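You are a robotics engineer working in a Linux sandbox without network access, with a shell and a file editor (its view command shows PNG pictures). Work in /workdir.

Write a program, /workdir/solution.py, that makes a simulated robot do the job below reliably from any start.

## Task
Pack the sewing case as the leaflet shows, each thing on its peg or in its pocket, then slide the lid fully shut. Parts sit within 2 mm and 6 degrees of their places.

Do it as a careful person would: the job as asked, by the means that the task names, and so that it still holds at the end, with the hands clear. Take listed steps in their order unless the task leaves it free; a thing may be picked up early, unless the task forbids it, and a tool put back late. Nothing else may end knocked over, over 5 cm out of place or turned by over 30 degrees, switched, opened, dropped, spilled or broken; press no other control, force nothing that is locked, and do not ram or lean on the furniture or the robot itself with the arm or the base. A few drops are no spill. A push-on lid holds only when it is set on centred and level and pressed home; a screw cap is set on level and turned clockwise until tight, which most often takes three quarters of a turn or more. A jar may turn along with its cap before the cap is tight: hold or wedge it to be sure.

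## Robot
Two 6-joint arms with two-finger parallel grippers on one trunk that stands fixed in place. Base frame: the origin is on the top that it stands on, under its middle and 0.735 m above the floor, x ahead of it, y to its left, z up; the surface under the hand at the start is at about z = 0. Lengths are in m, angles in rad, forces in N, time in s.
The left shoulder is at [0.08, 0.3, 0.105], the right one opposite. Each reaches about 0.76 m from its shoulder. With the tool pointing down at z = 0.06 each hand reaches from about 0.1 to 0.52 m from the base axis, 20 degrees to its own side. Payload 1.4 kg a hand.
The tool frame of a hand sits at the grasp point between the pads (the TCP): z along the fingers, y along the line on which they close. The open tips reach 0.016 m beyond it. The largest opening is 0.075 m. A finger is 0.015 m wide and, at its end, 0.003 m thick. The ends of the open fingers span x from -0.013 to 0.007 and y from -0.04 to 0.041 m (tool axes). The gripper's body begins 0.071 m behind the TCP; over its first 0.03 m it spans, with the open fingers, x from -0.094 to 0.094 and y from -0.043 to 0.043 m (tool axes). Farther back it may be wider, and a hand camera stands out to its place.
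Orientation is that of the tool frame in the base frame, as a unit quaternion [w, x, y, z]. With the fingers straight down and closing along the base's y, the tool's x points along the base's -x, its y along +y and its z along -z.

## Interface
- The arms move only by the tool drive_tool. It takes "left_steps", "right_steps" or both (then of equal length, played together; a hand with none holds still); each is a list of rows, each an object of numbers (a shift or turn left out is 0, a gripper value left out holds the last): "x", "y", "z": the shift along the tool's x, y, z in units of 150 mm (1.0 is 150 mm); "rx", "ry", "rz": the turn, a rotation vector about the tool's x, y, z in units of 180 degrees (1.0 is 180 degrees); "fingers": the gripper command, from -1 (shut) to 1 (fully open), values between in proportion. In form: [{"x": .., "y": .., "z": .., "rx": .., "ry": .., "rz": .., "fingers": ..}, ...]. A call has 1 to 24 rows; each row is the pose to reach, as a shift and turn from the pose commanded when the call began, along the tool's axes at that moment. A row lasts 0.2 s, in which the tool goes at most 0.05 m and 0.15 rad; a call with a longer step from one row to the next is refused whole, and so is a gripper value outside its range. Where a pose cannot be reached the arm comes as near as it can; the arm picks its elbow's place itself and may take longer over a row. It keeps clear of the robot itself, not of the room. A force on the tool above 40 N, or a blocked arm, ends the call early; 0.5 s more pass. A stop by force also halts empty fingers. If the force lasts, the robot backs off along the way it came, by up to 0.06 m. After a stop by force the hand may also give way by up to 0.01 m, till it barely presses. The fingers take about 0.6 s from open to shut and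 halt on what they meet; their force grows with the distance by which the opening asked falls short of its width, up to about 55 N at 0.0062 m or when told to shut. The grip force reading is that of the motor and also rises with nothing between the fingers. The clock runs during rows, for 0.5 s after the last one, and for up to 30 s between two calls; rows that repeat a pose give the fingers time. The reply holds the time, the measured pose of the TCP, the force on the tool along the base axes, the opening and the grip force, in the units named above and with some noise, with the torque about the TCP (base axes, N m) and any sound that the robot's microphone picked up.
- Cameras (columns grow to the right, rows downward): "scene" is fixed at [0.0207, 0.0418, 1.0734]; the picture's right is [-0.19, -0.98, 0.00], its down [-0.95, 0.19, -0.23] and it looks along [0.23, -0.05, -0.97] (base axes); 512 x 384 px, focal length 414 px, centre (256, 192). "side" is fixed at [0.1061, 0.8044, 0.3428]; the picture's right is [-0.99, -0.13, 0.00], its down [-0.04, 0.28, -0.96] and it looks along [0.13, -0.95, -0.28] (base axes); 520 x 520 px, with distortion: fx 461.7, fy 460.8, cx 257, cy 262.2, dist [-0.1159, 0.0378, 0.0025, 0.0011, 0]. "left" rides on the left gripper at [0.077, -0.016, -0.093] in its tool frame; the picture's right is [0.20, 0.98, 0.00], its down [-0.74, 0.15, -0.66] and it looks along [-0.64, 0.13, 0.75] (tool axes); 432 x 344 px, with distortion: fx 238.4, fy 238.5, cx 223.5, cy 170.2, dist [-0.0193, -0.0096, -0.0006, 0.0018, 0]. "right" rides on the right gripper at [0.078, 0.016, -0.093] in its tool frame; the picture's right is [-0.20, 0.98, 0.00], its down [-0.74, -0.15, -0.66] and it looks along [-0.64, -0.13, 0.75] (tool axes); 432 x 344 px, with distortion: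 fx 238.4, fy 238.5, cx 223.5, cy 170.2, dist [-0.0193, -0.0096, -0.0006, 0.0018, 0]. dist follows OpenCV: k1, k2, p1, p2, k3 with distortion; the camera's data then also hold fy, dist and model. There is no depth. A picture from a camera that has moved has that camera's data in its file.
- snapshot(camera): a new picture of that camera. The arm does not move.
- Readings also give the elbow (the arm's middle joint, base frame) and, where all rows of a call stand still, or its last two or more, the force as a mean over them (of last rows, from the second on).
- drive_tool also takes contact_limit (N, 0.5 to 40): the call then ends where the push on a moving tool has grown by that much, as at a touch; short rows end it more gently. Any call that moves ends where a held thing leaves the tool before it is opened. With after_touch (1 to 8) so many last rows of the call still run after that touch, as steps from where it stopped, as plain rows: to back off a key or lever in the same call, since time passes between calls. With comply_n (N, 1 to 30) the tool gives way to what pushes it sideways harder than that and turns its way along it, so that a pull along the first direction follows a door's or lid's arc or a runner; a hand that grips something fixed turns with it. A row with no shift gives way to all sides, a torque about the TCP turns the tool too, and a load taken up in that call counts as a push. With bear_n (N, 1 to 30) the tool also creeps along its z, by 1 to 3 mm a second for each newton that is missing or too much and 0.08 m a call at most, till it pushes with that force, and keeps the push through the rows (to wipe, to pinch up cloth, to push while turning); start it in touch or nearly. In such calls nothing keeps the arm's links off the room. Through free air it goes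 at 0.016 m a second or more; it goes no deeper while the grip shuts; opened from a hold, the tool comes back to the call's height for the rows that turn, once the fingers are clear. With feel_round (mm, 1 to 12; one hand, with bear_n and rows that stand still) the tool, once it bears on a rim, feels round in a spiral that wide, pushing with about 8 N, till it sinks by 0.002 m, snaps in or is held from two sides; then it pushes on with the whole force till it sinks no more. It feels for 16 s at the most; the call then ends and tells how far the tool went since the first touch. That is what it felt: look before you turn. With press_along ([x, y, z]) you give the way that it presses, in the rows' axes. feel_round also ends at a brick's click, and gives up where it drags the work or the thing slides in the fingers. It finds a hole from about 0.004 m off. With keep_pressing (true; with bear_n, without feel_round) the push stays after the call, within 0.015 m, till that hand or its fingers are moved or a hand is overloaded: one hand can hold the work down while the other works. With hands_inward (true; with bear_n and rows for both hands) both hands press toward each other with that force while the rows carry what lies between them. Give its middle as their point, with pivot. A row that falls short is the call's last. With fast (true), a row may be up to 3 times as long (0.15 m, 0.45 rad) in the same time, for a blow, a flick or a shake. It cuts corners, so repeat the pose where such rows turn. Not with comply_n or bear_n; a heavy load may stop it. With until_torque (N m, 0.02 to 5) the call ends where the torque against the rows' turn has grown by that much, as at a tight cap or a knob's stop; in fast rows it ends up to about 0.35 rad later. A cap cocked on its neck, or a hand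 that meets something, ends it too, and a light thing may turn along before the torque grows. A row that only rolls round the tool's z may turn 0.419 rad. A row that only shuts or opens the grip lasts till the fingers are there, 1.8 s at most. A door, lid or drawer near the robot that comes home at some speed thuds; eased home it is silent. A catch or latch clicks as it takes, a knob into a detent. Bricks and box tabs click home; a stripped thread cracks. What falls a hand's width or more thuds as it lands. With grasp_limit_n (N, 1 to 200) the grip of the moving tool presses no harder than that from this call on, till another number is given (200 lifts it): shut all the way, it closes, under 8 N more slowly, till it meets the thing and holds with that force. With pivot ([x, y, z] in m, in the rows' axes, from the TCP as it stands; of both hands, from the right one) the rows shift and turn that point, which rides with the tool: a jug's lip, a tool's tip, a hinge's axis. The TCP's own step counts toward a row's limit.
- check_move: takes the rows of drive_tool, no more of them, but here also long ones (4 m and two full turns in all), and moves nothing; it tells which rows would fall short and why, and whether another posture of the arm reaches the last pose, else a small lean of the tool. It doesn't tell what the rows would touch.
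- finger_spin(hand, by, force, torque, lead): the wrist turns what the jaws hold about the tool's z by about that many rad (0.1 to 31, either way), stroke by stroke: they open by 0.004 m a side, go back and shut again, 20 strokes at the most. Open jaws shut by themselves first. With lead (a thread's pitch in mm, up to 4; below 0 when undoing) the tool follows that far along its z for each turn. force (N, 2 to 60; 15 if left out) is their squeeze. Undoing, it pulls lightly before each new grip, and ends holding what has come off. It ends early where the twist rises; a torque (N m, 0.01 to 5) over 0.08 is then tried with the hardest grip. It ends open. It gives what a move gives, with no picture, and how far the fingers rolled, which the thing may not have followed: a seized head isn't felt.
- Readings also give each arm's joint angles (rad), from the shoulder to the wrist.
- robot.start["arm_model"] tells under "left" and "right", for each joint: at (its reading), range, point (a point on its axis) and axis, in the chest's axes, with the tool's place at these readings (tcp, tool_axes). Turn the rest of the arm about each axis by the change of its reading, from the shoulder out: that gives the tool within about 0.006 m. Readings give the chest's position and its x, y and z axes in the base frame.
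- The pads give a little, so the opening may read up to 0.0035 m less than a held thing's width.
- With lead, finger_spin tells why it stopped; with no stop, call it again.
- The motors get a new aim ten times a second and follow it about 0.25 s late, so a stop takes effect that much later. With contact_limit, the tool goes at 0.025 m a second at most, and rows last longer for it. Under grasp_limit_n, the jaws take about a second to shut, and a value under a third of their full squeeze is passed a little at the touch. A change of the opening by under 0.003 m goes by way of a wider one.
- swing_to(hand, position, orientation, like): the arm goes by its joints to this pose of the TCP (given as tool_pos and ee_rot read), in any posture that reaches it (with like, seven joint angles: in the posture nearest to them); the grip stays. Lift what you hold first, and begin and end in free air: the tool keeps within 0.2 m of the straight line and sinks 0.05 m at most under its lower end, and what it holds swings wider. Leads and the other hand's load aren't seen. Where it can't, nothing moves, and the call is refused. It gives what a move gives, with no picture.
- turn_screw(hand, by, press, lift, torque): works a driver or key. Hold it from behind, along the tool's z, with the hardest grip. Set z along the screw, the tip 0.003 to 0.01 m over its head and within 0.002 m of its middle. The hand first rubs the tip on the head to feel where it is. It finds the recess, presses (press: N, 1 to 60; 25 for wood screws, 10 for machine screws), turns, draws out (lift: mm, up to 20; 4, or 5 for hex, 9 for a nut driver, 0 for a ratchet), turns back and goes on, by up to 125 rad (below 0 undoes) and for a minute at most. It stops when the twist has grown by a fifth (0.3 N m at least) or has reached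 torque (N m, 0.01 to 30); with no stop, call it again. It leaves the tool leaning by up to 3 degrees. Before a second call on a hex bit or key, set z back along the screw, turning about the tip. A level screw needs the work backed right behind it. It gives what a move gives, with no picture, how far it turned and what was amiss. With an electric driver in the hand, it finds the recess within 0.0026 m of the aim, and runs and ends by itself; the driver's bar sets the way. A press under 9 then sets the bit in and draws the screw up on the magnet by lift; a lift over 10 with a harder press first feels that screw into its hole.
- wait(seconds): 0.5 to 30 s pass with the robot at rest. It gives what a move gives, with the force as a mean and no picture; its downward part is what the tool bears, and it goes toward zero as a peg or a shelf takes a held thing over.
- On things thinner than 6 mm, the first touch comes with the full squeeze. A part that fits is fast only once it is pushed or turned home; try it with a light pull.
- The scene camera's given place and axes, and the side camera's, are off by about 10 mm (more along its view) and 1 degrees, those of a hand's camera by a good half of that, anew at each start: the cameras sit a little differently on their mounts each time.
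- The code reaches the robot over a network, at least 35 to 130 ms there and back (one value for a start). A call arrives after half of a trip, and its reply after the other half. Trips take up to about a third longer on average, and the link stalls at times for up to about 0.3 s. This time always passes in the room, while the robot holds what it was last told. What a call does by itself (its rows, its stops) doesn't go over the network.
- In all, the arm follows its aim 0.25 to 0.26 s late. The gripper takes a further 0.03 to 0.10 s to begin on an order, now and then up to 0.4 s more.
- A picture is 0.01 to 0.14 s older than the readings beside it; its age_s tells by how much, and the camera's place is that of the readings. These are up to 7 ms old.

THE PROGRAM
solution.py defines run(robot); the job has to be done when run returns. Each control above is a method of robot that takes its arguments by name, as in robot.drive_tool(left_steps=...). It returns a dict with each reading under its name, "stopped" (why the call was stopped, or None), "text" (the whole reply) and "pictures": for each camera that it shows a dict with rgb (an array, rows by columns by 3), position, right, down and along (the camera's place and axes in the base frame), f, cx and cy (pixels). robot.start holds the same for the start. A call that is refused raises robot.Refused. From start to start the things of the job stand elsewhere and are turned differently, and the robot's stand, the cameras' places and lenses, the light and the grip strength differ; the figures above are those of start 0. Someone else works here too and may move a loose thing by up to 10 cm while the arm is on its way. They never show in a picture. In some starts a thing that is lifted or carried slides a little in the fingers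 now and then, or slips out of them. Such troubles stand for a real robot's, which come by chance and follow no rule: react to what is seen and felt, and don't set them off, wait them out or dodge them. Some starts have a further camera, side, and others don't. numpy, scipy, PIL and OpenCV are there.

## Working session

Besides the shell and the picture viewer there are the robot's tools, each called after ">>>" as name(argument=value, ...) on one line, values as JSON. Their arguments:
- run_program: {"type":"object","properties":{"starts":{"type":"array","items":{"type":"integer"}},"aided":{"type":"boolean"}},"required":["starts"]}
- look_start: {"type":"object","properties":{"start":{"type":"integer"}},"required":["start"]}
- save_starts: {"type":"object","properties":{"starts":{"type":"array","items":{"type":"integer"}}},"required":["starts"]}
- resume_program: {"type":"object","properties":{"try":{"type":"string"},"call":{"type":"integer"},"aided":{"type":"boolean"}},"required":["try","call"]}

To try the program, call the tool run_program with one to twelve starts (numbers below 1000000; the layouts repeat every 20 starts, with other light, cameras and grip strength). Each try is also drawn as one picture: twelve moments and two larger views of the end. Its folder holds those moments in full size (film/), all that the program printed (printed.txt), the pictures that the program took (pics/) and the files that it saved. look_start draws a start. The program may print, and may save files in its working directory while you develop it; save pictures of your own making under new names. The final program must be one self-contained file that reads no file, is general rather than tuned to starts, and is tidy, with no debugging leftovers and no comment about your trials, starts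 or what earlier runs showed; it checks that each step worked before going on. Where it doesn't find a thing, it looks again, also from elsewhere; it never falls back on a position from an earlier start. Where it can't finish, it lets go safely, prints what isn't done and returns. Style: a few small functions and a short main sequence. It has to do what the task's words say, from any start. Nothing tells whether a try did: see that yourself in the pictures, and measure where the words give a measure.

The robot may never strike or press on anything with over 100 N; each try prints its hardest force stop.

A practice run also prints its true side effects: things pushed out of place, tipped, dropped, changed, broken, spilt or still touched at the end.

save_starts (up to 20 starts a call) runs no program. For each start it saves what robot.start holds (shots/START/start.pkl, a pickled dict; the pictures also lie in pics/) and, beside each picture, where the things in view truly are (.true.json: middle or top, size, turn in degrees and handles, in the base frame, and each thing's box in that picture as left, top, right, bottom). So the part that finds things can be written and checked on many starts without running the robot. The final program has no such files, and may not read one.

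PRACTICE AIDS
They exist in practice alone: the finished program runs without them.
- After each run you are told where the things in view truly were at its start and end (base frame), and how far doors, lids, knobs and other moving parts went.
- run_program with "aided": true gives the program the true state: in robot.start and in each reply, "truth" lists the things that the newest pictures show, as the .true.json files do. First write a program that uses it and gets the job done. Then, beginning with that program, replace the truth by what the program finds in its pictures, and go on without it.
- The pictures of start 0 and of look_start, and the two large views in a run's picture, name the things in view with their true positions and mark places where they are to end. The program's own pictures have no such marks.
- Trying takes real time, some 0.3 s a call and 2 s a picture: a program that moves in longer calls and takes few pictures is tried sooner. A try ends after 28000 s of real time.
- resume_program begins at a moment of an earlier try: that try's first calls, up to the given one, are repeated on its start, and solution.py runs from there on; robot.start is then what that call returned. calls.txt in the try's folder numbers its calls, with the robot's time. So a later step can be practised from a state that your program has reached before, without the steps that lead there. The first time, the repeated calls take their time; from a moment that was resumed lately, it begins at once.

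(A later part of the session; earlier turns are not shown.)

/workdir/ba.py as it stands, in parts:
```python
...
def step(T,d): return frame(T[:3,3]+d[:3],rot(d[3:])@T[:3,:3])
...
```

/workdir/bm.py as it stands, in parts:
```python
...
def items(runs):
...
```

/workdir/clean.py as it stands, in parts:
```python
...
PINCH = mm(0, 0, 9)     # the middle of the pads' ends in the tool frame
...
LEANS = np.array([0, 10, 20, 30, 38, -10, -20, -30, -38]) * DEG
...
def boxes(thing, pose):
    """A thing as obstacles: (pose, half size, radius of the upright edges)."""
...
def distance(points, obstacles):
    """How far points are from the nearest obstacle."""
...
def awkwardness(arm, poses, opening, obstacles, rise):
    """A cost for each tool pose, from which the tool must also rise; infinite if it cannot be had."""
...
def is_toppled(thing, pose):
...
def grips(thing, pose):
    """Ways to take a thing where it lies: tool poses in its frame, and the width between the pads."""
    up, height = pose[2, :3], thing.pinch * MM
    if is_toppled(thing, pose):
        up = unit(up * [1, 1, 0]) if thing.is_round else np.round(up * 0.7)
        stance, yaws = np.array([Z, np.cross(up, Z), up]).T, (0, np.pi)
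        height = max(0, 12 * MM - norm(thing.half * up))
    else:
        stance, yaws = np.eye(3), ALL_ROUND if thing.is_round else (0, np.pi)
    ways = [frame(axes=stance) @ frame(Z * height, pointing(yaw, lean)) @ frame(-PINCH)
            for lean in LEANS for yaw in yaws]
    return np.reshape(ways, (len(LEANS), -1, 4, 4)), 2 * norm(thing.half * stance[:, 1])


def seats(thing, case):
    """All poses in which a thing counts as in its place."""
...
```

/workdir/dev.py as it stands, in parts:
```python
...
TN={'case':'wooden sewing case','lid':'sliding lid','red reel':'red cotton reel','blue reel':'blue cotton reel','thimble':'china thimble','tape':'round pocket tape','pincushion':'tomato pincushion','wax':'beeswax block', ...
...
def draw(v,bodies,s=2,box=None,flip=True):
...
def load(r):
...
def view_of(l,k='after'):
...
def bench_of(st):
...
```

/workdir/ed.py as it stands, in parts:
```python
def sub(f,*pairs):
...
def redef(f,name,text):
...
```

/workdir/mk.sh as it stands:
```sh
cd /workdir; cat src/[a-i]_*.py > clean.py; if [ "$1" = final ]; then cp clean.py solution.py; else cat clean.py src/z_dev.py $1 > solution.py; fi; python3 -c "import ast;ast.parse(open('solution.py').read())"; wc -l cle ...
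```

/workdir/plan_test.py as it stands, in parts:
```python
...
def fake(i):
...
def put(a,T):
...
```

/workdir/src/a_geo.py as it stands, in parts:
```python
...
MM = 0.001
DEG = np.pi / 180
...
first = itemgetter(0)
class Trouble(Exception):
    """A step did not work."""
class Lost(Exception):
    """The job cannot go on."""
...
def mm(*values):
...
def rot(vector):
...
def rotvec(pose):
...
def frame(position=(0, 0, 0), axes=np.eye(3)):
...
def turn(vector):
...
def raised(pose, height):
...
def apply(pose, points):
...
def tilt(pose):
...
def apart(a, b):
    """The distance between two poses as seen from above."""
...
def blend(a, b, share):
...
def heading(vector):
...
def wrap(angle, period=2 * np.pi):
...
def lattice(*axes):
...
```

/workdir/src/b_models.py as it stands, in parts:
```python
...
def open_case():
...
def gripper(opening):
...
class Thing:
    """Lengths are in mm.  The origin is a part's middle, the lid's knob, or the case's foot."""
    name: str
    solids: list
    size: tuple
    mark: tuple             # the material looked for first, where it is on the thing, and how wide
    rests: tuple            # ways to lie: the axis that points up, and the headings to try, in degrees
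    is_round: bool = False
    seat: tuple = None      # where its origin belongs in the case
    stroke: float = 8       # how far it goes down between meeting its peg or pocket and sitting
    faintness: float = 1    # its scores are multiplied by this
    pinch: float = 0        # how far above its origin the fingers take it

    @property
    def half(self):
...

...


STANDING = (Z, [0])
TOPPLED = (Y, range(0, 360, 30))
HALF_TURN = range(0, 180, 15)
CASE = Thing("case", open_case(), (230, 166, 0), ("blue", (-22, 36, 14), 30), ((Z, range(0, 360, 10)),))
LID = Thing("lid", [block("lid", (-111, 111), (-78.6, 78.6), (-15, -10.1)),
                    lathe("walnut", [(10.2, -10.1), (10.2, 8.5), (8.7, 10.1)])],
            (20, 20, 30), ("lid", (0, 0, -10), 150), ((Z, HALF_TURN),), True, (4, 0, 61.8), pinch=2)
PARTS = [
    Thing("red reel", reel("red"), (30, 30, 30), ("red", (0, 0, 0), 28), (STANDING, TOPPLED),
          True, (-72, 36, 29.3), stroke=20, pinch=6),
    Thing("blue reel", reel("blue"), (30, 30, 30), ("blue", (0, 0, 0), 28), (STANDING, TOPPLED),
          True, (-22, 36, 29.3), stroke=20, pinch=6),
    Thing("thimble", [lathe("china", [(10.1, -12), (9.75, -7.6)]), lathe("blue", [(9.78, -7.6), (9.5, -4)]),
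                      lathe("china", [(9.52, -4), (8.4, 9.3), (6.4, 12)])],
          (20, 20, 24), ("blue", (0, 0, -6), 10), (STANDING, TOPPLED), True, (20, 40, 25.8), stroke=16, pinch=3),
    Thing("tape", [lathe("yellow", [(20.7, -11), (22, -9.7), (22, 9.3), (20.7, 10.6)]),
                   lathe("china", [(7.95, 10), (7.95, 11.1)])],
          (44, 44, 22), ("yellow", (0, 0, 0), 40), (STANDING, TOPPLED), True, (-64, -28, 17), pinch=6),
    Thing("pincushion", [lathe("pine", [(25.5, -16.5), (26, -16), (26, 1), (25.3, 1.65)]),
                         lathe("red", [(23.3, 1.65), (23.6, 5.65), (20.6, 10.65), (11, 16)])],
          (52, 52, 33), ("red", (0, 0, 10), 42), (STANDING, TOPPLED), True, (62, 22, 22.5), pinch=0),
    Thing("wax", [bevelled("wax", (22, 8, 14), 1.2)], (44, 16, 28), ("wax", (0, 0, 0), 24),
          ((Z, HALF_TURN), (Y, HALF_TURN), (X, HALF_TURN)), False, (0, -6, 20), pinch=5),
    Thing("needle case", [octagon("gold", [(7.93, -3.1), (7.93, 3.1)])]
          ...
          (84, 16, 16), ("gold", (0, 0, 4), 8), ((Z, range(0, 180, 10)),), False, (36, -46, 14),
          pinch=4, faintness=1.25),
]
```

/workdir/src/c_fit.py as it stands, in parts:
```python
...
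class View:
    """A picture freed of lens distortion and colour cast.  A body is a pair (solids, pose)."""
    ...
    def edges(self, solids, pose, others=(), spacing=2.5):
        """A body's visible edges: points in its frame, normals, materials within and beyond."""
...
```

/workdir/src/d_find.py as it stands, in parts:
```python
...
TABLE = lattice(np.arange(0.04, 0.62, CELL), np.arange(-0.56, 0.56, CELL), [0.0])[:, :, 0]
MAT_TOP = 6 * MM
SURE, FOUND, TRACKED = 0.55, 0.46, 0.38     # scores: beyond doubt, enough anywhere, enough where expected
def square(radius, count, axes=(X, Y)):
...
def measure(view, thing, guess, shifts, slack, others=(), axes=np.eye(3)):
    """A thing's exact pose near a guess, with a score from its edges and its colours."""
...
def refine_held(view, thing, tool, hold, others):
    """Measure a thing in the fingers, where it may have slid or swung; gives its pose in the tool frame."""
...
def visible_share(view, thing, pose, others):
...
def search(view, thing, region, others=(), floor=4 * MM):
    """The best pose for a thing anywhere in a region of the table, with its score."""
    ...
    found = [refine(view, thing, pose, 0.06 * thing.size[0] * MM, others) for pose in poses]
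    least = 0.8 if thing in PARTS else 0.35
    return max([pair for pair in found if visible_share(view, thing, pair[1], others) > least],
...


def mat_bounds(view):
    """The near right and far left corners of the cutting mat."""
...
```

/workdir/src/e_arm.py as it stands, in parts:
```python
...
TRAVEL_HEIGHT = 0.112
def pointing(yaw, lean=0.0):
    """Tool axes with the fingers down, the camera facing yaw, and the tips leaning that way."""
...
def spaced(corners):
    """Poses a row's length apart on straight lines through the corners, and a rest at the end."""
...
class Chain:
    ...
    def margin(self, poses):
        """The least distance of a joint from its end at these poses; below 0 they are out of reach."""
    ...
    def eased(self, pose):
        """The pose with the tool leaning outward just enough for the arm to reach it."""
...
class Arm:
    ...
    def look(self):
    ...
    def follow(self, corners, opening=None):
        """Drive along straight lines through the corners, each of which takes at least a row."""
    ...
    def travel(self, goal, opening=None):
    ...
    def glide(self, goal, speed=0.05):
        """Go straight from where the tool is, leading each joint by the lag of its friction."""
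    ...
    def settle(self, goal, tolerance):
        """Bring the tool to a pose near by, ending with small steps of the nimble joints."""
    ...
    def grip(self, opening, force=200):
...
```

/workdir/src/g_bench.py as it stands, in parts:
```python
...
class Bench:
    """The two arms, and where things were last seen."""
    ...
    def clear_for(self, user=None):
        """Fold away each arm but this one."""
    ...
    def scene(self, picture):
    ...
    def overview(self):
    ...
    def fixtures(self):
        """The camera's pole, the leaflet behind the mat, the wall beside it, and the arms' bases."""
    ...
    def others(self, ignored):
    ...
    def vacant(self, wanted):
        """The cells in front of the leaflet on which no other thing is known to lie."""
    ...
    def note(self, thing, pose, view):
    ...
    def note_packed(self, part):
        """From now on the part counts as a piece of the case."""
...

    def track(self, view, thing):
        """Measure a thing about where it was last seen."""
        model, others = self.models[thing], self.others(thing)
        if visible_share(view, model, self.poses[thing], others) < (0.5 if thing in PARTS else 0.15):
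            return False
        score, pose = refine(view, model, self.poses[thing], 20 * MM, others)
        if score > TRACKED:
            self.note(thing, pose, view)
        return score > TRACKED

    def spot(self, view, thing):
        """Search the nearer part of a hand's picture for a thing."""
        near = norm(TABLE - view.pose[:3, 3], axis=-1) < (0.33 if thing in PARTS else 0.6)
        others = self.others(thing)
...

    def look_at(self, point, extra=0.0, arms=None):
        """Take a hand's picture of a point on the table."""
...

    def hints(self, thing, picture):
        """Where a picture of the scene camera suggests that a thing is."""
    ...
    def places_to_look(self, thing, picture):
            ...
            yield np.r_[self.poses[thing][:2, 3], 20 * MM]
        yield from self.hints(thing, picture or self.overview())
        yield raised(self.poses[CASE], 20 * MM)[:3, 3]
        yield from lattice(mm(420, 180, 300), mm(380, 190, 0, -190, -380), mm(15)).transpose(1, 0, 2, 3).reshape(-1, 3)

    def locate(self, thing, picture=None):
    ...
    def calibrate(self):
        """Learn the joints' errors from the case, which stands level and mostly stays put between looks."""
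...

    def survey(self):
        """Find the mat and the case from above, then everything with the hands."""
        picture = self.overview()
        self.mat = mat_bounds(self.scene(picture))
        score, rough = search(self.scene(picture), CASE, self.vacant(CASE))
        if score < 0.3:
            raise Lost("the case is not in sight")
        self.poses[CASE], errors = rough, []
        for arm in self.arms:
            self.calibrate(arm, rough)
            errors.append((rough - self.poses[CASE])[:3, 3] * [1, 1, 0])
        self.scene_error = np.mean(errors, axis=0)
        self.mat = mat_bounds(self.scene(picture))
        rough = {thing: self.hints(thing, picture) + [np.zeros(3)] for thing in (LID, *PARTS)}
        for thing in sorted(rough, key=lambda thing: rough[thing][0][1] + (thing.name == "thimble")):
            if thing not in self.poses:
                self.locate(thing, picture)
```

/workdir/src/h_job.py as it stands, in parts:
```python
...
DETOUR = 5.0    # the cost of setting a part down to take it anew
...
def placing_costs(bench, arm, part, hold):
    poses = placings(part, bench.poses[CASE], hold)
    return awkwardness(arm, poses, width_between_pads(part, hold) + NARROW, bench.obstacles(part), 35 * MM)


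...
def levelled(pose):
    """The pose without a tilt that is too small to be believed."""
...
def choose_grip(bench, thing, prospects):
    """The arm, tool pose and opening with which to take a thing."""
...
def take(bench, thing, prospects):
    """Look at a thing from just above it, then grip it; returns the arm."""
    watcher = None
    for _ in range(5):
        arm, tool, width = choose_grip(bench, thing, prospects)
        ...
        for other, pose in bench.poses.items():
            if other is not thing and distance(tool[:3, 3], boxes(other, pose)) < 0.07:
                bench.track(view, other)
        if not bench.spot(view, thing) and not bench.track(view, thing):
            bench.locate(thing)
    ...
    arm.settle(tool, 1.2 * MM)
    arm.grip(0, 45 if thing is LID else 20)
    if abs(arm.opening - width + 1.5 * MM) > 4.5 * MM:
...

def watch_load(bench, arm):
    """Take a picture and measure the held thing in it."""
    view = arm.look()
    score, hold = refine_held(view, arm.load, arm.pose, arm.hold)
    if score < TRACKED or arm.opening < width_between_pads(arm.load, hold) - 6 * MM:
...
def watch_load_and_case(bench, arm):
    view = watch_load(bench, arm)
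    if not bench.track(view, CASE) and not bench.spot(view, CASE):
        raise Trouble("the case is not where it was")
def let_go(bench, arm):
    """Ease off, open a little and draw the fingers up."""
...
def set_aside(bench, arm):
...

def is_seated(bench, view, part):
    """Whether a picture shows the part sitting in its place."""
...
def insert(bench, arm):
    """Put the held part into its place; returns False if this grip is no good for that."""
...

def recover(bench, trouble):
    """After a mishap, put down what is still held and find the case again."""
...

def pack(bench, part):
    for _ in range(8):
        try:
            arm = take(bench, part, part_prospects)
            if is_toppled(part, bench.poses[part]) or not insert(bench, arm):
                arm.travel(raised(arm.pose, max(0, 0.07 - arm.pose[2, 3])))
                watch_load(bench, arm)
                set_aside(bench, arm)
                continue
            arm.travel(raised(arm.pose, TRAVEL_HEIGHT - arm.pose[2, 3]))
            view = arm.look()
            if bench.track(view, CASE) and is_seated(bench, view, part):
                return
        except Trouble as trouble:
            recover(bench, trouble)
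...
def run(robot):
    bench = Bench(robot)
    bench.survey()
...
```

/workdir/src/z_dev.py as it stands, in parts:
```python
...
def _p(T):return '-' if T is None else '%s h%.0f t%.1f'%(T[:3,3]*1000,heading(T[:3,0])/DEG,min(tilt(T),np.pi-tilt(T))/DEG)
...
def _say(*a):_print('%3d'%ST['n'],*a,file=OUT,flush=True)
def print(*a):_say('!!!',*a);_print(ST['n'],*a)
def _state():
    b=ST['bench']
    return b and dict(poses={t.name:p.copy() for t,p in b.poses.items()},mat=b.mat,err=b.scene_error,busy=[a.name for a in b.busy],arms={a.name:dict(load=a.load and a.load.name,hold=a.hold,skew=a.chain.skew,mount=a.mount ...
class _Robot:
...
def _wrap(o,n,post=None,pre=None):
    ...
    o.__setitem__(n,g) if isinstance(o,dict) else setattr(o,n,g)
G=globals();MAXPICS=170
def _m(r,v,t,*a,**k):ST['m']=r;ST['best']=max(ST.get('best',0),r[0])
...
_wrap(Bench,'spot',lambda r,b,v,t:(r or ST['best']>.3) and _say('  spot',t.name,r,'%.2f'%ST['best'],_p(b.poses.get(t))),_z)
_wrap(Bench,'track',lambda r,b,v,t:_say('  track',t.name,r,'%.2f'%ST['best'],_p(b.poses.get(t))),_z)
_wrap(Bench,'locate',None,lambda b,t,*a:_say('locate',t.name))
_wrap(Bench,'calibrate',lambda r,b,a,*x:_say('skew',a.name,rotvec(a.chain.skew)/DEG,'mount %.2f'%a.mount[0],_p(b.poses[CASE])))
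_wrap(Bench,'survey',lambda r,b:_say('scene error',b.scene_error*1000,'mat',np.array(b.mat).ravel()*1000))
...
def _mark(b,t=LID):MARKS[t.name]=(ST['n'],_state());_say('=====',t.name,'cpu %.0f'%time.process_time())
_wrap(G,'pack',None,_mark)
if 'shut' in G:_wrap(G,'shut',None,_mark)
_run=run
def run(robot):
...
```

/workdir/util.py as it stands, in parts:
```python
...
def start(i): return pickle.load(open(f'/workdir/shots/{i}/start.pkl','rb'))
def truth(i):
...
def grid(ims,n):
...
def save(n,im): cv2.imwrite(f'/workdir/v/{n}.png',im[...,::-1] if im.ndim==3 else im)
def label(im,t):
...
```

```bash
cd /workdir && cat > t.py <<'E'
from plan_test import *
for i in range(20):
    b=fake(i);print(i,*['%s(%d,%d,h%d,t%d)'%(t.name[0],*(b.poses[t][:2,3]*1000),heading(b.poses[t][:3,0])/DEG,truth(i).get(TN[t.name],{}).get('tilt',0)) for t in (CASE,LID) if t in b.poses],'mat',(np.ravel(b.mat)*1000).astype(int))
save('a',grid([label(top(start(i)['pictures']['scene'],res=.0017,x1=.68),i) for i in (10,17)]+[label(start(i)['pictures']['side']['rgb'][60:420],i) for i in (10,17,30,37) if 'side' in start(i)['pictures']][:2],2))
E
OMP_NUM_THREADS=1 python3 t.py
```

```text
0 c(385,-33,h-90,t0) l(328,-399,h91,t0) mat [ 194 -413  515  287]
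1 c(367,50,h-91,t0) l(380,-284,h-71,t0) mat [ 177 -329  497  370]
2 c(385,-80,h-90,t0) l(415,-338,h-90,t0) mat [ 194 -459  515  240]
3 c(385,-30,h-90,t0) l(400,-312,h94,t0) mat [ 194 -410  515  290]
4 c(335,120,h-90,t0) l(365,-138,h-90,t0) mat [ 145 -260  464  439]
5 c(360,13,h-106,t0) l(357,-271,h-82,t0) mat [ 139 -372  459  327]
6 c(375,52,h-92,t0) l(382,-291,h176,t0) mat [ 183 -325  504  374]
7 c(385,-30,h-90,t0) l(398,-317,h-5,t0) mat [ 194 -410  515  290]
8 c(371,50,h-90,t0) l(388,-305,h-105,t0) mat [ 181 -329  501  370]
9 c(335,20,h-90,t0) l(365,-238,h-90,t0) mat [ 145 -360  464  339]
10 c(390,-15,h0,t0) l(398,-298,h105,t0) mat [ 194 -360  515  339]
11 c(359,39,h-90,t0) l(233,-322,h71,t0) mat [ 169 -340  489  359]
12 c(364,-31,h-88,t0) l(340,-287,h99,t0) mat [ 175 -412  495  288]
13 c(372,110,h-87,t0) l(380,-244,h-101,t0) mat [ 183 -270  504  429]
14 c(415,-200,h-99,t0) l(427,-439,h173,t0) mat [ 194 -459  515  240]
15 c(384,106,h-90,t0) l(369,-155,h-79,t0) mat [ 193 -273  514  426]
16 c(385,20,h-90,t0) l(415,-238,h-90,t0) mat [ 194 -360  515  339]
17 c(391,-11,h0,t0) l(403,-417,h-88,t0) mat [ 191 -480  512  219]
18 c(385,-30,h-90,t0) l(415,-288,h-90,t0) mat [ 194 -410  515  290]
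19 c(355,-32,h-89,t0) l(379,-327,h89,t0) mat [ 166 -413  486  287]
```

View /workdir/v/a.png

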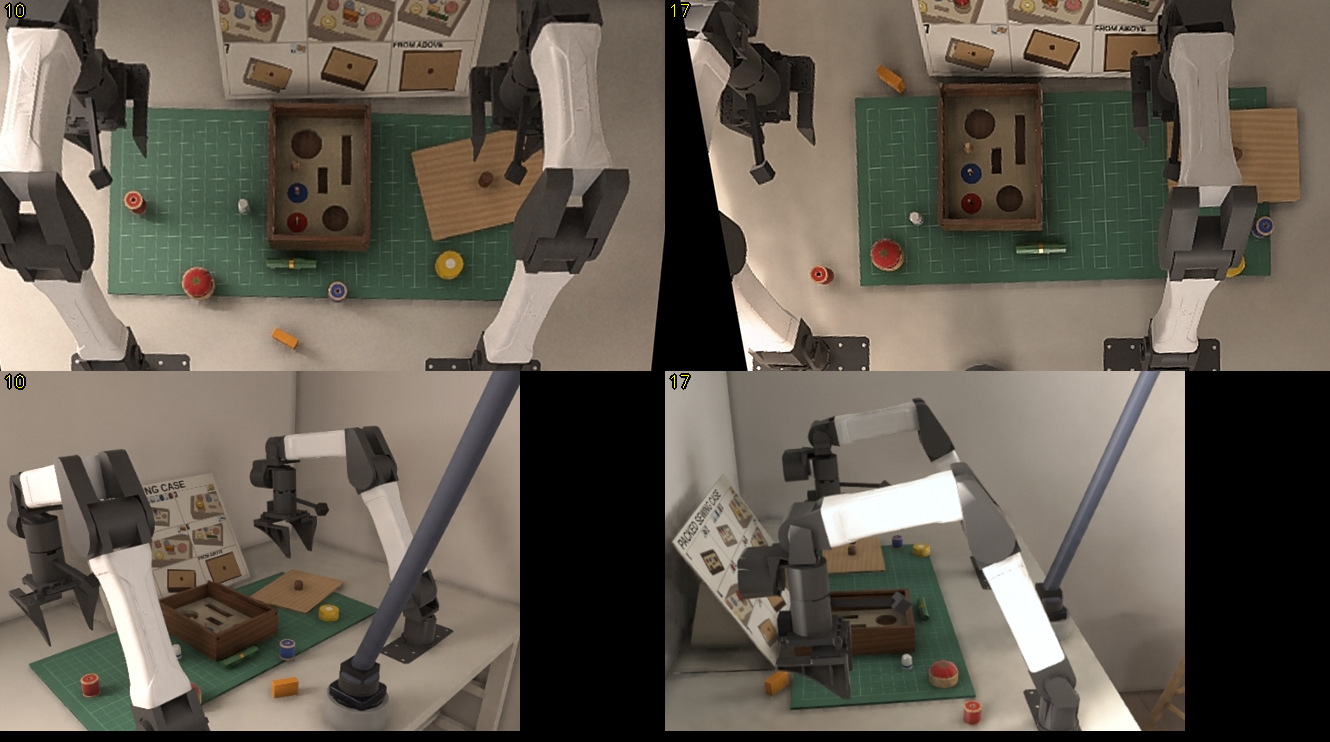

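```bash
cd /workdir && python3 - <<'E'
from ed import *
sub('b_','''    size: tuple
''','''    size: tuple             # of the piece that the fingers take
''','''    pinch: float = 0        # how far above its origin the fingers take it
''','''    pinch: tuple = (0, 0, 0)    # where the fingers take it
''','''CASE = Thing("case", open_case(), (230, 166, 0), ("blue", (-22, 36, 14), 30), ((Z, range(0, 360, 10)),))''',
'''CASE = Thing("case", open_case(), (230, 8.2, 0), ("blue", (-22, 36, 14), 30), ((Z, range(0, 360, 10)),),
             pinch=(10, -79, 47))''','(4, 0, 61.8), pinch=2)','(4, 0, 61.8), pinch=(0, 0, 1))',
'(-72, 36, 29.3), stroke=20, pinch=6)','(-72, 36, 29.3), stroke=20, pinch=(0, 0, 6))','(-22, 36, 29.3), stroke=20, pinch=6)','(-22, 36, 29.3), stroke=20, pinch=(0, 0, 6))',
'''(STANDING, TOPPLED), True, (20, 40, 25.8), stroke=16, pinch=3)''','''(STANDING, TOPPLED),
          True, (20, 40, 25.8), stroke=16, pinch=(0, 0, 3))''','(-64, -28, 17), pinch=6)','(-64, -28, 17), pinch=(0, 0, 6))','(62, 22, 22.5), pinch=0)','(62, 22, 22.5))','pinch=5)','pinch=(0, 0, 5))','pinch=4,','pinch=(0, 0, 4),')
sub('f_','up, height = pose[2, :3], thing.pinch * MM','up, pinch = pose[2, :3], mm(*thing.pinch)','height = max(0, 12 * MM - norm(thing.half * up))','pinch = Z * max(0, 12 * MM - norm(thing.half * up))','frame(Z * height, pointing(yaw, lean))','frame(pinch, pointing(yaw, lean))')
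sub('g_','''        yield from self.hints(thing, picture or self.overview())
        yield raised(self.poses[CASE], 20 * MM)[:3, 3]
        yield from lattice(mm(420, 180, 300), mm(380, 190, 0, -190, -380), mm(15)).transpose(1, 0, 2, 3).reshape(-1, 3)
''','''        yield from self.hints(thing, picture or self.overview())
        yield raised(self.poses[CASE], 20 * MM)[:3, 3]
        yield from (mm(x, y, 15) for x in (240, 420, 140) for y in (-400, 400, 200, 0, -200))
''')
redef('g_','locate','''
    def locate(self, thing, picture=None, arms=None):
        """Find a thing with the hand cameras; things not yet found are noted on the way."""
        for point in self.places_to_look(thing, picture):
            try:
                view = self.look_at(point, 0.02 if thing in PARTS else 0.07, arms)
            except Trouble:
                continue
            if (self.track(view, CASE, SURE) or self.spot(view, CASE)) and thing is CASE:
                return
            wanted = [other for other in (LID, *PARTS[::-1]) if other is thing or other not in self.known()]
            if thing in [other for other in wanted if self.spot(view, other)]:
                return
        raise Lost(f"the {thing.name} is nowhere to be seen")
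''')
redef('g_','survey','''
    def survey(self):
        """Find the mat and the case from above, then everything with the hands."""
        picture = self.overview()
        self.mat = mat_bounds(self.scene(picture))
        score, rough = search(self.scene(picture), CASE, self.vacant(CASE))
        self.poses[CASE] = rough if score else frame([*np.mean(self.mat, axis=0), MAT_TOP])
        for arm in self.arms:
            self.locate(CASE, picture, [arm])
        self.calibrate()
        if score and apart(rough, self.poses[CASE]) < 0.07:
            self.scene_error = (rough - self.poses[CASE])[:3, 3] * [1, 1, 0]
            self.mat = mat_bounds(self.scene(picture))
        places = {thing: self.hints(thing, picture) + [np.zeros(3)] for thing in (LID, *PARTS)}
        for thing in sorted(places, key=lambda thing: places[thing][0][1] + (thing.name == "thimble")):
            if thing not in self.poses:
                self.locate(thing, picture)
''')
redef('g_','obstacles','''
    def known(self):
        return {**self.poses, **{part: seats(part, self.poses[CASE])[0] for part in self.packed}}

    def obstacles(self, ignored=None):
        return self.fixtures() + [box for thing, pose in self.known().items() if thing is not ignored
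                                  for box in boxes(thing, pose)]
''')
sub('g_','def track(self, view, thing):','def track(self, view, thing, least=TRACKED):','''        if score > TRACKED:
            self.note(thing, pose, view)
        return score > TRACKED''','''        if score > least:
            self.note(thing, pose, view)
        return score > least''')
sub('h_','refine_held(view, arm.load, arm.pose, arm.hold)','refine_held(view, arm.load, arm.pose, arm.hold, bench.others(arm.load))',
'''    watcher = None
    for _ in range(5):''','''    bench.calibrate()
    watcher = None
    for _ in range(5):''',
'''            if other is not thing and distance(tool[:3, 3], boxes(other, pose)) < 0.07:
                bench.track(view, other)
        if not bench.spot(view, thing) and not bench.track(view, thing):''','''            if other is not thing and (other is CASE or distance(tool[:3, 3], boxes(other, pose)) < 0.07):
                bench.track(view, other, SURE)
        if not bench.recognise(view, thing):''',
'arm.grip(0, 45 if thing is LID else 20)','arm.grip(0, 20 if thing in PARTS else 45)',
'''    view = watch_load(bench, arm)
    if not bench.track(view, CASE) and not bench.spot(view, CASE):''','''    if not bench.recognise(watch_load(bench, arm), CASE):''')
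sub('g_','''    def look_at(''','''    def recognise(self, view, thing):
        """Measure a thing that should be in a picture, though it may have been moved."""
        return thing not in PARTS and self.track(view, thing, SURE) or self.spot(view, thing) or self.track(view, thing)

    def look_at(''')
redef('h_','is_seated','''
def is_seated(bench, view, thing):
    """Whether a picture shows the thing sitting in its place."""
    if not bench.recognise(view, CASE):
        return False
    seat = seats(thing, bench.poses[CASE])[0]
    score, pose = measure(view, thing, seat, square(0, 1), (0.7, 0.7, 3, 5, 5, 2), bench.others(thing))
    error = inv(seat) @ pose
    return score > TRACKED and norm(error[:3, 3]) < 2 * MM and tilt(error) < 5 * DEG
''')
s=open('src/h_job.py').read();s=s[:s.index('def recover(')]
s+='''def pack(bench, part):
    """One go at packing a part; returns whether it is then seen in its place."""
    if apart(bench.poses[part], seats(part, bench.poses[CASE])[0]) < 4 * MM:
        if is_seated(bench, bench.look_at(bench.poses[part][:3, 3]), part):
            return True
    arm = take(bench, part, part_prospects)
    if is_toppled(part, bench.poses[part]) or not insert(bench, arm):
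        arm.travel(raised(arm.pose, max(0, 0.07 - arm.pose[2, 3])))
        watch_load(bench, arm)
        set_aside(bench, arm)
        return False
    arm.travel(raised(arm.pose, TRAVEL_HEIGHT - arm.pose[2, 3]))
    return is_seated(bench, arm.look(), part)
'''
open('src/h_job.py','w').write(s)
open('src/i_lid.py','w').write('''

# ---------------------------------------------------------------- the lid

ENTRY = 206 * MM    # this far out, the lid's front edge lies on the open end of the grooves
GUIDED = 182 * MM   # from here on, the grooves hold the lid
LIFT = 25 * MM


def lid_pose(case, lid, shift=(0, 0, 0), spin=(0, 0, 0)):
    """The lid's pose shifted and turned from shut, along the case's axes, whichever way round is nearer."""
    return case @ frame(mm(*LID.seat) + shift, rot(spin)) @ turn(Z * np.pi * (case[:3, 0] @ lid[:3, 0] < 0))


def lid_gap(bench):
    """How far the lid stands open in its grooves; infinite if it is not in them."""
    case, lid = bench.poses[CASE], bench.poses[LID]
    error = inv(case) @ lid @ inv(lid_pose(case, lid)) @ case
    front = mm([-107, 78, 47], [-107, -78, 47])
    moved = apply(error, front) - front
    inside = np.abs(moved[:, 1:]).max() < 4 * MM and moved[:, 0].max() < GUIDED
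    return moved[:, 0].mean() if inside else np.inf


def roomy_pose(bench):
    """The case as it stands if the lid has room to enter, else turned and drawn in until it has."""
    case = levelled(bench.poses[CASE])
    rim = lattice(np.linspace(-0.111, 0.111, 7), np.linspace(-0.079, 0.079, 5), [-0.015])
    inward = X * (np.mean(bench.mat, axis=0)[0] + 0.01 - case[0, 3])
    for share in (0, 0.5, 0.8, 1):
        swivel = share * wrap(heading(-Y) - heading(case[:3, 0]))
        pose = frame(case[:3, 3] + inward * (share > 0), rot(Z * swivel) @ case[:3, :3])
        if distance(apply(lid_pose(pose, pose, X * ENTRY), rim), bench.fixtures()).min() > (15 + 60 * share) * MM:
            break
    return pose


def path_costs(bench, poses, ways):
    """For each arm and each way of holding a thing, the cost of taking it through these poses."""
    return {arm: np.array([awkwardness(arm, pose @ ways, 25 * MM, bench.fixtures(), LIFT) for pose in poses])
            for arm in bench.arms}


def case_path(bench):
    begin, end = levelled(bench.poses[CASE]), roomy_pose(bench)
    return [blend(frame(end[:3, 3], begin[:3, :3]), end, share) for share in (0, 0.5, 1)]


def case_prospects(bench, _, ways):
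    return {arm: costs.sum(0) + 5 * LEANS[:, None] ** 2
            for arm, costs in path_costs(bench, case_path(bench), ways).items()}


def lid_prospects(bench, _, ways):
    """Prefer grips that last to the end of the slide, with the camera seeing the case past the fingers."""
    case, lid = levelled(bench.poses[CASE]), bench.poses[LID]
    path = [lid_pose(case, lid, X * min(ENTRY, lid_gap(bench)) * share) for share in (1, 0.6, 0)]
    facing = heading(-(inv(case) @ path[0] @ ways)[..., :3, 0])
    style = 4 * (np.abs(facing) - 125 * DEG) ** 2 + 8 * LEANS[:, None] ** 2
    lifted = raised(levelled(lid), path[0][2, 3] - lid[2, 3])
    return {arm: costs[:-1].sum(0) + np.minimum(costs[-1], 2 * DETOUR) + style
            for arm, costs in path_costs(bench, [lifted] + path, ways).items()}


def turn_case(bench):
    """Slide the case round by its wall."""
    arm = take(bench, CASE, case_prospects)
    for pose in case_path(bench):
        arm.glide(pose @ arm.hold, 0.04)
    let_go(bench, arm)
    bench.locate(CASE)


def holding_lid(bench, arm, shift, spin=(0, 0, 0)):
    return lid_pose(bench.poses[CASE], bench.poses[LID], shift, spin) @ inv(arm.hold)


def carry_lid(bench, arm):
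    """Lift the lid level, turn it where it has room, and hold it over the open end of the grooves."""
    goal = holding_lid(bench, arm, [ENTRY, 0, LIFT])
    begin = raised(arm.pose, goal[2, 3] - arm.pose[2, 3])
    middle = np.r_[np.mean(bench.mat, axis=0)[0], (begin + goal)[1:3, 3] / 2]
    arm.glide(begin, 0.1)
    arm.follow([arm.chain.eased(frame(middle, pose[:3, :3])) for pose in (begin, goal)] + [goal])
    watch_load_and_case(bench, arm)


def enter_grooves(bench, arm):
    """Dip one front corner between the grooves, draw it to the side, lay the lid flat and push."""
    spin = np.array([-4, -1.5, 0]) * DEG
    for _ in range(4):
        arm.settle(holding_lid(bench, arm, X * ENTRY + mm(0, -5, 19), spin), 1.5 * MM)
        watch_load_and_case(bench, arm)
        if apart(arm.pose, holding_lid(bench, arm, X * ENTRY + mm(0, -5, 19), spin)) < 3 * MM:
            break
    for shift, share in ((mm(0, -5, 6), 1), (mm(0, 3, 6), 1), (mm(0, 3, 0), Y), (mm(-12, 0, 1), Y), (mm(-40, 0, 0), 0)):
        arm.glide(holding_lid(bench, arm, X * ENTRY + shift, spin * share), 0.015)
    watch_load_and_case(bench, arm)


def slide_home(bench, arm):
    """Push the lid along in stages, as far as this grip reaches, easing it in at the end."""
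    for stage in range(8):
        gap = lid_gap(bench)
        if np.isinf(gap):
            raise Trouble("the lid is not in its grooves")
        target = max(gap - 60 * MM, 10 * MM) if gap > 25 * MM else -(3 + stage) * MM
        goal = holding_lid(bench, arm, X * target)
        if gap < MM or arm.chain.margin(raised(goal, LIFT)) < 0.01:
            return
        arm.glide(goal, 0.05 if target > 0 else 0.015)
        watch_load_and_case(bench, arm)


def shut(bench, lid):
    """One go at shutting the lid; returns whether it is then seen shut."""
    if np.isinf(lid_gap(bench)) and not np.allclose(roomy_pose(bench), levelled(bench.poses[CASE])):
        turn_case(bench)
        return False
    arm = take(bench, lid, lid_prospects)
    if np.isinf(lid_gap(bench)):
        carry_lid(bench, arm)
        enter_grooves(bench, arm)
    slide_home(bench, arm)
    let_go(bench, arm)
    view = bench.look_at(apply(bench.poses[CASE], mm(60, 0, 50)), 0.02)
    return bench.track(view, CASE) and bench.track(view, lid) and lid_gap(bench) < 1.5 * MM


# ---------------------------------------------------------------- the job

def empty_hands(bench):
    """Put down whatever is still held."""
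    for arm in bench.arms:
        if arm.load is CASE or arm.load is LID and lid_gap(bench) < GUIDED:
            let_go(bench, arm)
        elif arm.load and arm.opening > 8 * MM:
            set_aside(bench, arm)
        elif arm.load:
            bench.poses[arm.load], arm.load = arm.pose @ arm.hold, None


def persist(bench, step, thing):
    """Repeat a step until it has worked; after a mishap, put things down and look again first."""
    mishap = False
    for _ in range(10):
        try:
            if mishap:
                empty_hands(bench)
                bench.locate(CASE)
                bench.locate(thing)
            mishap = False
            if step(bench, thing):
                return
        except (Trouble, bench.robot.Refused) as trouble:
            print("Trying again:", trouble)
            mishap = True
    raise Lost(f"the {thing.name} would not go into its place")


def run(robot):
    bench, done = Bench(robot), False
    try:
        bench.survey()
        for part in PARTS:
            persist(bench, pack, part)
            bench.note_packed(part)
        persist(bench, shut, LID)
    except (Trouble, Lost, robot.Refused) as trouble:
        missing = [thing.name for thing in (*PARTS, LID) if thing not in bench.packed]
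        print(f"Stopped because {trouble}. Not in place: {', '.join(missing)}.")
    try:
        empty_hands(bench)
        bench.clear_for(None)
    except (Trouble, robot.Refused) as trouble:
        print("The hands could not be cleared:", trouble)
'''.replace('bench, done = Bench(robot), False','bench = Bench(robot)'))
sub('z_','skew=a.chain.skew','error=a.chain.error.copy()','busy=[a.name for a in b.busy],','busy=[a.name for a in b.busy],packed=[t.name for t in b.packed],sightings=[(int(c is b.arms[1].chain),r,s) for c,r,s in b.sightings],',
'''lambda r,b,a,*x:_say('skew',a.name,rotvec(a.chain.skew)/DEG,'mount %.2f'%a.mount[0],_p(b.poses[CASE])))''','''lambda r,b:_say('cal',*[a.chain.error/DEG for a in b.arms],_p(b.poses[CASE])))''',
"lambda r,b,v,t:_say('  track'","lambda r,b,v,t,*a:ST['best'] and _say('  track'",
'''_wrap(G,'pack',None,_mark)
if 'shut' in G:_wrap(G,'shut',None,_mark)
''','''_wrap(G,'persist',None,lambda b,s,t:_mark(b,t))
def _lid(r,b,a):
    if a.load is LID:
        E=inv(b.poses[CASE])@b.poses[LID];E=E@turn(Z*np.pi*(E[0,0]<0));_say('   LID',E[:3,3]*1000-LID.seat,rotvec(E)/DEG,'gap %.1f'%(lid_gap(b)*1000))
_wrap(G,'watch_load_and_case',_lid)
_wrap(Arm,'glide',lambda r,a,g,*x:a.load in(LID,CASE) and _say('    glide miss',ST['bench'].poses[CASE][:3,:3].T@(a.pose-g)[:3,3]*1000,ST['bench'].poses[CASE][:3,:3].T@rotvec(a.pose@inv(g))/DEG,'F',a.reply[a.name+'_ft_force']))
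_wrap(G,'shut',lambda r,b,t:_say(' shut',r,'gap %.1f'%(lid_gap(b)*1000)))
''','MAXPICS=170','MAXPICS=110')
E
cat > pb.py <<'E'
# part search benchmark on logged pictures
from dev import *
from multiprocessing import Pool
def job(a):
    run,i=a;l=LOGS[run][i];v=view_of(l);b=bench_of(l['after']);b.note=lambda *a:0;out=[];tr=l['truth'];arm=l['after']['arms'][l['cam']]
    if arm['load']:
        t=BY[arm['load']]
        if t is CASE:return out
        s,h=refine_held(v,t,arm['pose'],l['before']['arms'][l['cam']]['hold'],b.others(t));return [('held',t.name,s,run,i,0)]
    for t in [LID]+PARTS:
        if TN[t.name] not in tr:continue
        x=tr[TN[t.name]];c=np.array(x['centre']);near=norm(TABLE-v.pose[:3,3],axis=-1)<(.33 if t in PARTS else .6)
        if t in PARTS and (np.abs(apply(inv(b.poses[CASE]),c)[:2])<[.115,.083]).all():continue
        s,p=search(v,t,near&b.vacant(t),b.others(t))
        P=frame(c,rot(Z*(x['yaw']+90*(t.name=='needle case'))*DEG))
        vis=visible_share(v,t,P,b.others(t))>.95 and norm(c-v.pose[:3,3])<.3
        if s and norm(p[:2,3]-c[:2])<.025:out.append(('true',t.name,s,run,i,abs(tilt(p)/DEG-min(x['tilt'],abs(90-x['tilt']) if t.name=='needle case' else 999))))
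        else:
            if s:out.append(('false',t.name,s,run,i,0))
            if vis:out.append(('miss',t.name,0,run,i,0))
    return out
LOGS={r:load(r)['log'] for r in sys.argv[1:]};J=[]
for r,L in LOGS.items():
    seen=[]
    for i,l in enumerate(L):
        if l['cam']=='scene':continue
        p=l['after']['arms'][l['cam']]['pose']
        if not any(norm(q[:3,3]-p[:3,3])<.015 and norm(q-p)<.15 for q in seen):seen.append(p);J.append((r,i))
with Pool(2) as p:R=sum(p.map(job,J,1),[])
for t in [LID]+PARTS:
    f=lambda k:sorted([r for r in R if r[:2]==(k,t.name)],key=lambda r:r[2]);w=lambda r:'%.2f@%s:%d'%(r[2],r[3].split('start')[1],r[4])
    T=f('true');print(t.name,len(T),'med %.2f'%(T[len(T)//2][2] if T else 0),'low',*map(w,T[:3]),'| false',*map(w,f('false')[-3:]),'| miss',*[w(r)[5:] for r in f('miss')][:5],'| held',*map(w,f('held')[:2]),'| tilt',*['%d:'%r[5]+w(r) for r in T if r[5]>7][:5])
E
OMP_NUM_THREADS=1 python3 pb.py 012_start0 012_start2
```

```text
lid 18 med 0.81 low 0.49@2:18 0.64@2:4 0.73@2:8 | false 0.57@2:2 0.58@2:90 0.67@2:17 | miss | held | tilt
red reel 6 med 0.68 low 0.63@0:8 0.63@2:13 0.64@2:7 | false 0.27@2:20 0.35@2:15 0.38@2:4 | miss | held 0.66@2:26 0.67@2:25 | tilt
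blue reel 8 med 0.63 low 0.55@2:17 0.57@0:5 0.59@2:20 | false 0.16@2:22 0.17@2:3 0.18@0:6 | miss | held 0.59@0:14 0.59@0:15 | tilt
thimble 9 med 0.73 low 0.65@0:18 0.72@0:19 0.72@0:8 | false 0.29@2:5 0.32@0:1 0.32@2:20 | miss | held 0.57@2:34 0.71@2:33 | tilt
tape 11 med 0.76 low 0.56@0:44 0.58@0:4 0.71@0:39 | false 0.17@0:18 0.18@2:10 0.21@0:32 | miss | held 0.56@0:26 0.57@0:46 | tilt
pincushion 16 med 0.64 low 0.48@0:37 0.56@0:7 0.59@2:17 | false 0.33@0:12 0.33@2:15 0.38@2:43 | miss | held 0.54@0:74 0.58@0:54 | tilt 7:0.48@0:37
wax 13 med 0.86 low 0.62@0:34 0.65@0:8 0.66@0:35 | false 0.25@0:19 | miss | held | tilt
needle case 13 med 0.74 low 0.52@0:6 0.52@0:40 0.69@2:71 | false 0.23@2:13 0.25@2:12 0.27@0:32 | miss | held | tilt 11:0.52@0:40 7:0.73@2:17 8:0.80@0:44
```

```bash
cd /workdir && cat > t.py <<'E'
from dev import *
L=load('012_start2')['log'];ims=[]
for i in(2,90,17):
    l=L[i];v=view_of(l);b=bench_of(l['after']);s,p=search(v,LID,b.vacant(LID),b.others(LID));print(s,p[:3,3],visible_share(v,LID,p,b.others(LID)));ims.append(draw(v,[(LID.solids,p)],1.2))
save('a',grid(ims,3))
a=b.arms[1];C=frame([.385,-.03,.006],rot(-Z*np.pi/2));lid=lid_pose(C,C,[ENTRY,0,.015])
for lean in(0,15,30):
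  row=[]
  for f in range(-120,121,20):
    T=lid@frame(axes=pointing(np.pi+f*DEG,lean*DEG))@frame(-PINCH);w=View(L[2]['pic'],a.gains,T@a.mount[1],[(gripper(.02),T)])
    row.append('%d:%d/%d/%.2f'%(f,len(w.edges(CASE.solids,C,[(LID.solids,lid)])[0]),len(w.edges(LID.solids,lid)[0]),visible_share(w,CASE,C,[(LID.solids,lid)])))
  print(lean,*row)
for d in(.14,.08,0):
  row=[];lid=lid_pose(C,C,[d,0,0])
  for f in range(-120,121,20):
    T=lid@frame(axes=pointing(np.pi+f*DEG,0))@frame(-PINCH);w=View(L[2]['pic'],a.gains,T@a.mount[1],[(gripper(.02),T)])
    row.append('%d:%d/%d/%.2f'%(f,len(w.edges(CASE.solids,C,[(LID.solids,lid)])[0]),len(w.edges(LID.solids,lid,[(CASE.solids,C)])[0]),visible_share(w,CASE,C,[(LID.solids,lid)])))
  print(d,*row)
E
OMP_NUM_THREADS=1 python3 t.py
```

```text
0.5662954484858674 [ 0.415 -0.31   0.019] 0.536
0.5833871992545188 [0.186 0.6   0.015] 0.376
0.647926235871181 [ 0.443 -0.365  0.019] 0.96
0 -120:0/261/0.00 -100:2/249/0.00 -80:40/221/0.03 -60:148/264/0.20 -40:223/258/0.52 -20:136/260/0.30 0:42/269/0.10 20:31/261/0.06 40:183/253/0.29 60:324/261/0.66 80:221/249/0.36 100:94/221/0.10 120:32/264/0.02
15 -120:0/270/0.00 -100:3/247/0.00 -80:35/212/0.02 -60:154/237/0.19 -40:248/250/0.57 -20:127/249/0.28 0:84/248/0.30 20:62/252/0.14 40:170/250/0.34 60:297/270/0.62 80:173/247/0.29 100:64/212/0.06 120:12/237/0.01
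30 -120:0/273/0.00 -100:6/267/0.00 -80:27/214/0.02 -60:105/245/0.16 -40:177/255/0.37 -20:96/243/0.28 0:37/231/0.18 20:48/234/0.12 40:113/253/0.32 60:201/273/0.40 80:109/267/0.18 100:33/214/0.02 120:7/245/0.00
0.14 -120:67/238/0.00 -100:84/215/0.00 -80:94/200/0.05 -60:221/256/0.19 -40:252/226/0.35 -20:177/238/0.20 0:119/246/0.10 20:103/243/0.06 40:250/222/0.19 60:346/220/0.46 80:255/233/0.31 100:131/194/0.10 120:121/230/0.02
0.08 -120:168/189/0.00 -100:116/199/0.00 -80:127/188/0.03 -60:229/209/0.12 -40:267/183/0.14 -20:284/188/0.08 0:258/186/0.05 20:248/183/0.03 40:300/172/0.06 60:334/169/0.16 80:286/179/0.15 100:165/191/0.10 120:135/212/0.04
0 -120:293/119/0.00 -100:227/133/0.00 -80:143/174/0.00 -60:236/180/0.00 -40:321/124/0.00 -20:364/100/0.00 0:417/70/0.00 20:384/77/0.00 40:351/91/0.00 60:352/112/0.00 80:274/153/0.00 100:159/174/0.00 120:228/161/0.00
```

View /workdir/v/a.png

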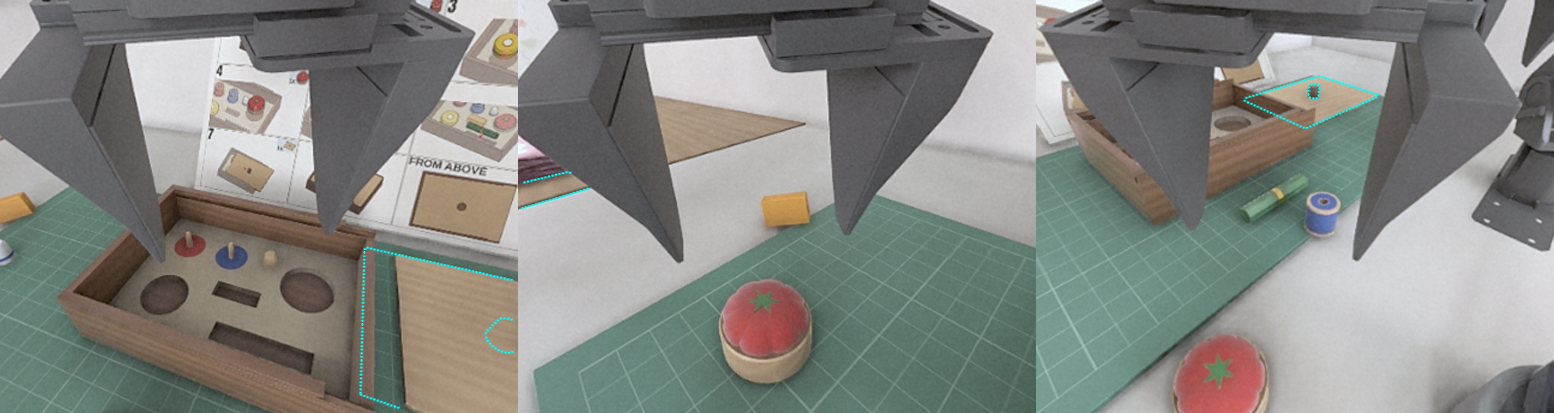

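```bash
cd /workdir && python3 - <<'E'
from ed import *
sub('b_','(4, 0, 61.8), pinch=(0, 0, 1))','(4, 0, 61.8),\n            pinch=(0, 0, 1), faintness=0.8)')
sub('d_','least = 0.8 if thing in PARTS else 0.35','least = 0.8 if thing in PARTS else 0.4')
sub('g_','''visible_share(view, model, self.poses[thing], others) <''','''visible_share(view, model, self.poses[thing], []) <''','(0.33 if thing in PARTS else 0.6)','(0.33 if thing in PARTS else 0.45)')
sub('i_','125 * DEG','130 * DEG')
E
sh mk.sh; cat > t.py <<'E'
from plan_test import *
for i in range(20):
    b=fake(i);b.packed=[];row='%2d'%i
    for t in PARTS:b.poses.pop(t,0);b.packed.append(t)
    if not np.allclose(roomy_pose(b),levelled(b.poses[CASE])):
        a,T,w=choose_grip(b,CASE,case_prospects);h=inv(T)@b.poses[CASE];row+=' turn %s lean %.0f margins %s'%(a.name,np.arcsin(-T[2,0])/DEG,a.chain.margin(np.array([T]+[p@inv(h) for p in case_path(b)])).round(2));b.poses[CASE]=roomy_pose(b);row+=str(b.poses[CASE][:2,3].round(3))+' %.0f'%(heading(b.poses[CASE][:3,0])/DEG)
    a,T,w=choose_grip(b,LID,lid_prospects);a.hold=inv(T)@b.poses[LID];put(a,T);P=[]
    a.glide=lambda g,s:(P.append(g),put(a,g));a.follow=lambda c:P.extend(c);watch_load_and_case=lambda *a:0
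    import dev;dev.watch_load_and_case=watch_load_and_case;carry_lid(b,a);P+=[holding_lid(b,a,X*d) for d in(.2,.1,0)]
    rim=lattice(np.linspace(-.111,.111,12),np.linspace(-.079,.079,9),[-.015]);gap=min(distance(apply(p@a.hold,rim),b.obstacles(LID)).min() for p in spaced(P[:4]))
    print(row,a.name,'lean %.0f'%(np.arcsin(-T[2,0])/DEG),'face %.0f'%(heading(-(inv(b.poses[CASE])@P[-1])[:3,0])/DEG),a.chain.margin(np.array(P)).round(2),'gap %.0f'%(gap*1000))
E
OMP_NUM_THREADS=1 python3 t.py
```

```text
1472 clean.py
 0 right lean 10 face 120 [0.4  0.43 0.43 0.43 0.53 0.5  0.39] gap 19
 1 right lean 10 face 135 [0.36 0.41 0.44 0.43 0.52 0.45 0.23] gap 19
 2 right lean 10 face 120 [0.38 0.44 0.44 0.43 0.52 0.52 0.45] gap 19
 3 right lean 10 face 120 [0.4  0.44 0.45 0.43 0.53 0.5  0.38] gap 19
 4 right lean 20 face 135 [0.63 0.65 0.65 0.65 0.74 0.67 0.45] gap 19
 5 right lean 10 face 135 [0.41 0.43 0.46 0.47 0.57 0.52 0.35] gap 19
 6 right lean 20 face 105 [0.18 0.29 0.65 0.64 0.74 0.66 0.47] gap 19
 7 right lean 10 face 105 [0.22 0.27 0.46 0.44 0.54 0.49 0.37] gap 19
 8 right lean 10 face 135 [0.42 0.46 0.44 0.42 0.52 0.44 0.22] gap 19
 9 right lean 10 face 135 [0.43 0.45 0.45 0.45 0.55 0.52 0.39] gap 19
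10 turn left lean 30 margins [0.49 0.52 0.94 0.89][ 0.365 -0.015] -90 right lean 10 face 120 [0.39 0.43 0.45 0.45 0.55 0.51 0.4 ] gap 19
11 right lean 10 face 135 [0.37 0.46 0.44 0.43 0.53 0.47 0.29] gap 19
12 right lean 10 face 120 [0.43 0.44 0.45 0.44 0.54 0.52 0.42] gap 19
13 right lean 20 face 135 [0.62 0.65 0.62 0.61 0.7  0.63 0.39] gap 19
14 right lean 10 face 135 [0.33 0.43 0.37 0.36 0.46 0.5  0.48] gap 19
15 right lean 20 face 135 [0.59 0.61 0.64 0.61 0.71 0.62 0.36] gap 19
16 right lean 10 face 135 [0.38 0.44 0.44 0.41 0.51 0.45 0.28] gap 19
17 turn left lean 30 margins [0.5  0.54 0.95 0.9 ][ 0.362 -0.011] -90 right lean 10 face 120 [0.34 0.43 0.44 0.45 0.55 0.51 0.4 ] gap 19
18 right lean 10 face 120 [0.39 0.45 0.45 0.43 0.53 0.5  0.38] gap 19
19 right lean 10 face 120 [0.42 0.45 0.45 0.45 0.55 0.53 0.44] gap 19
```

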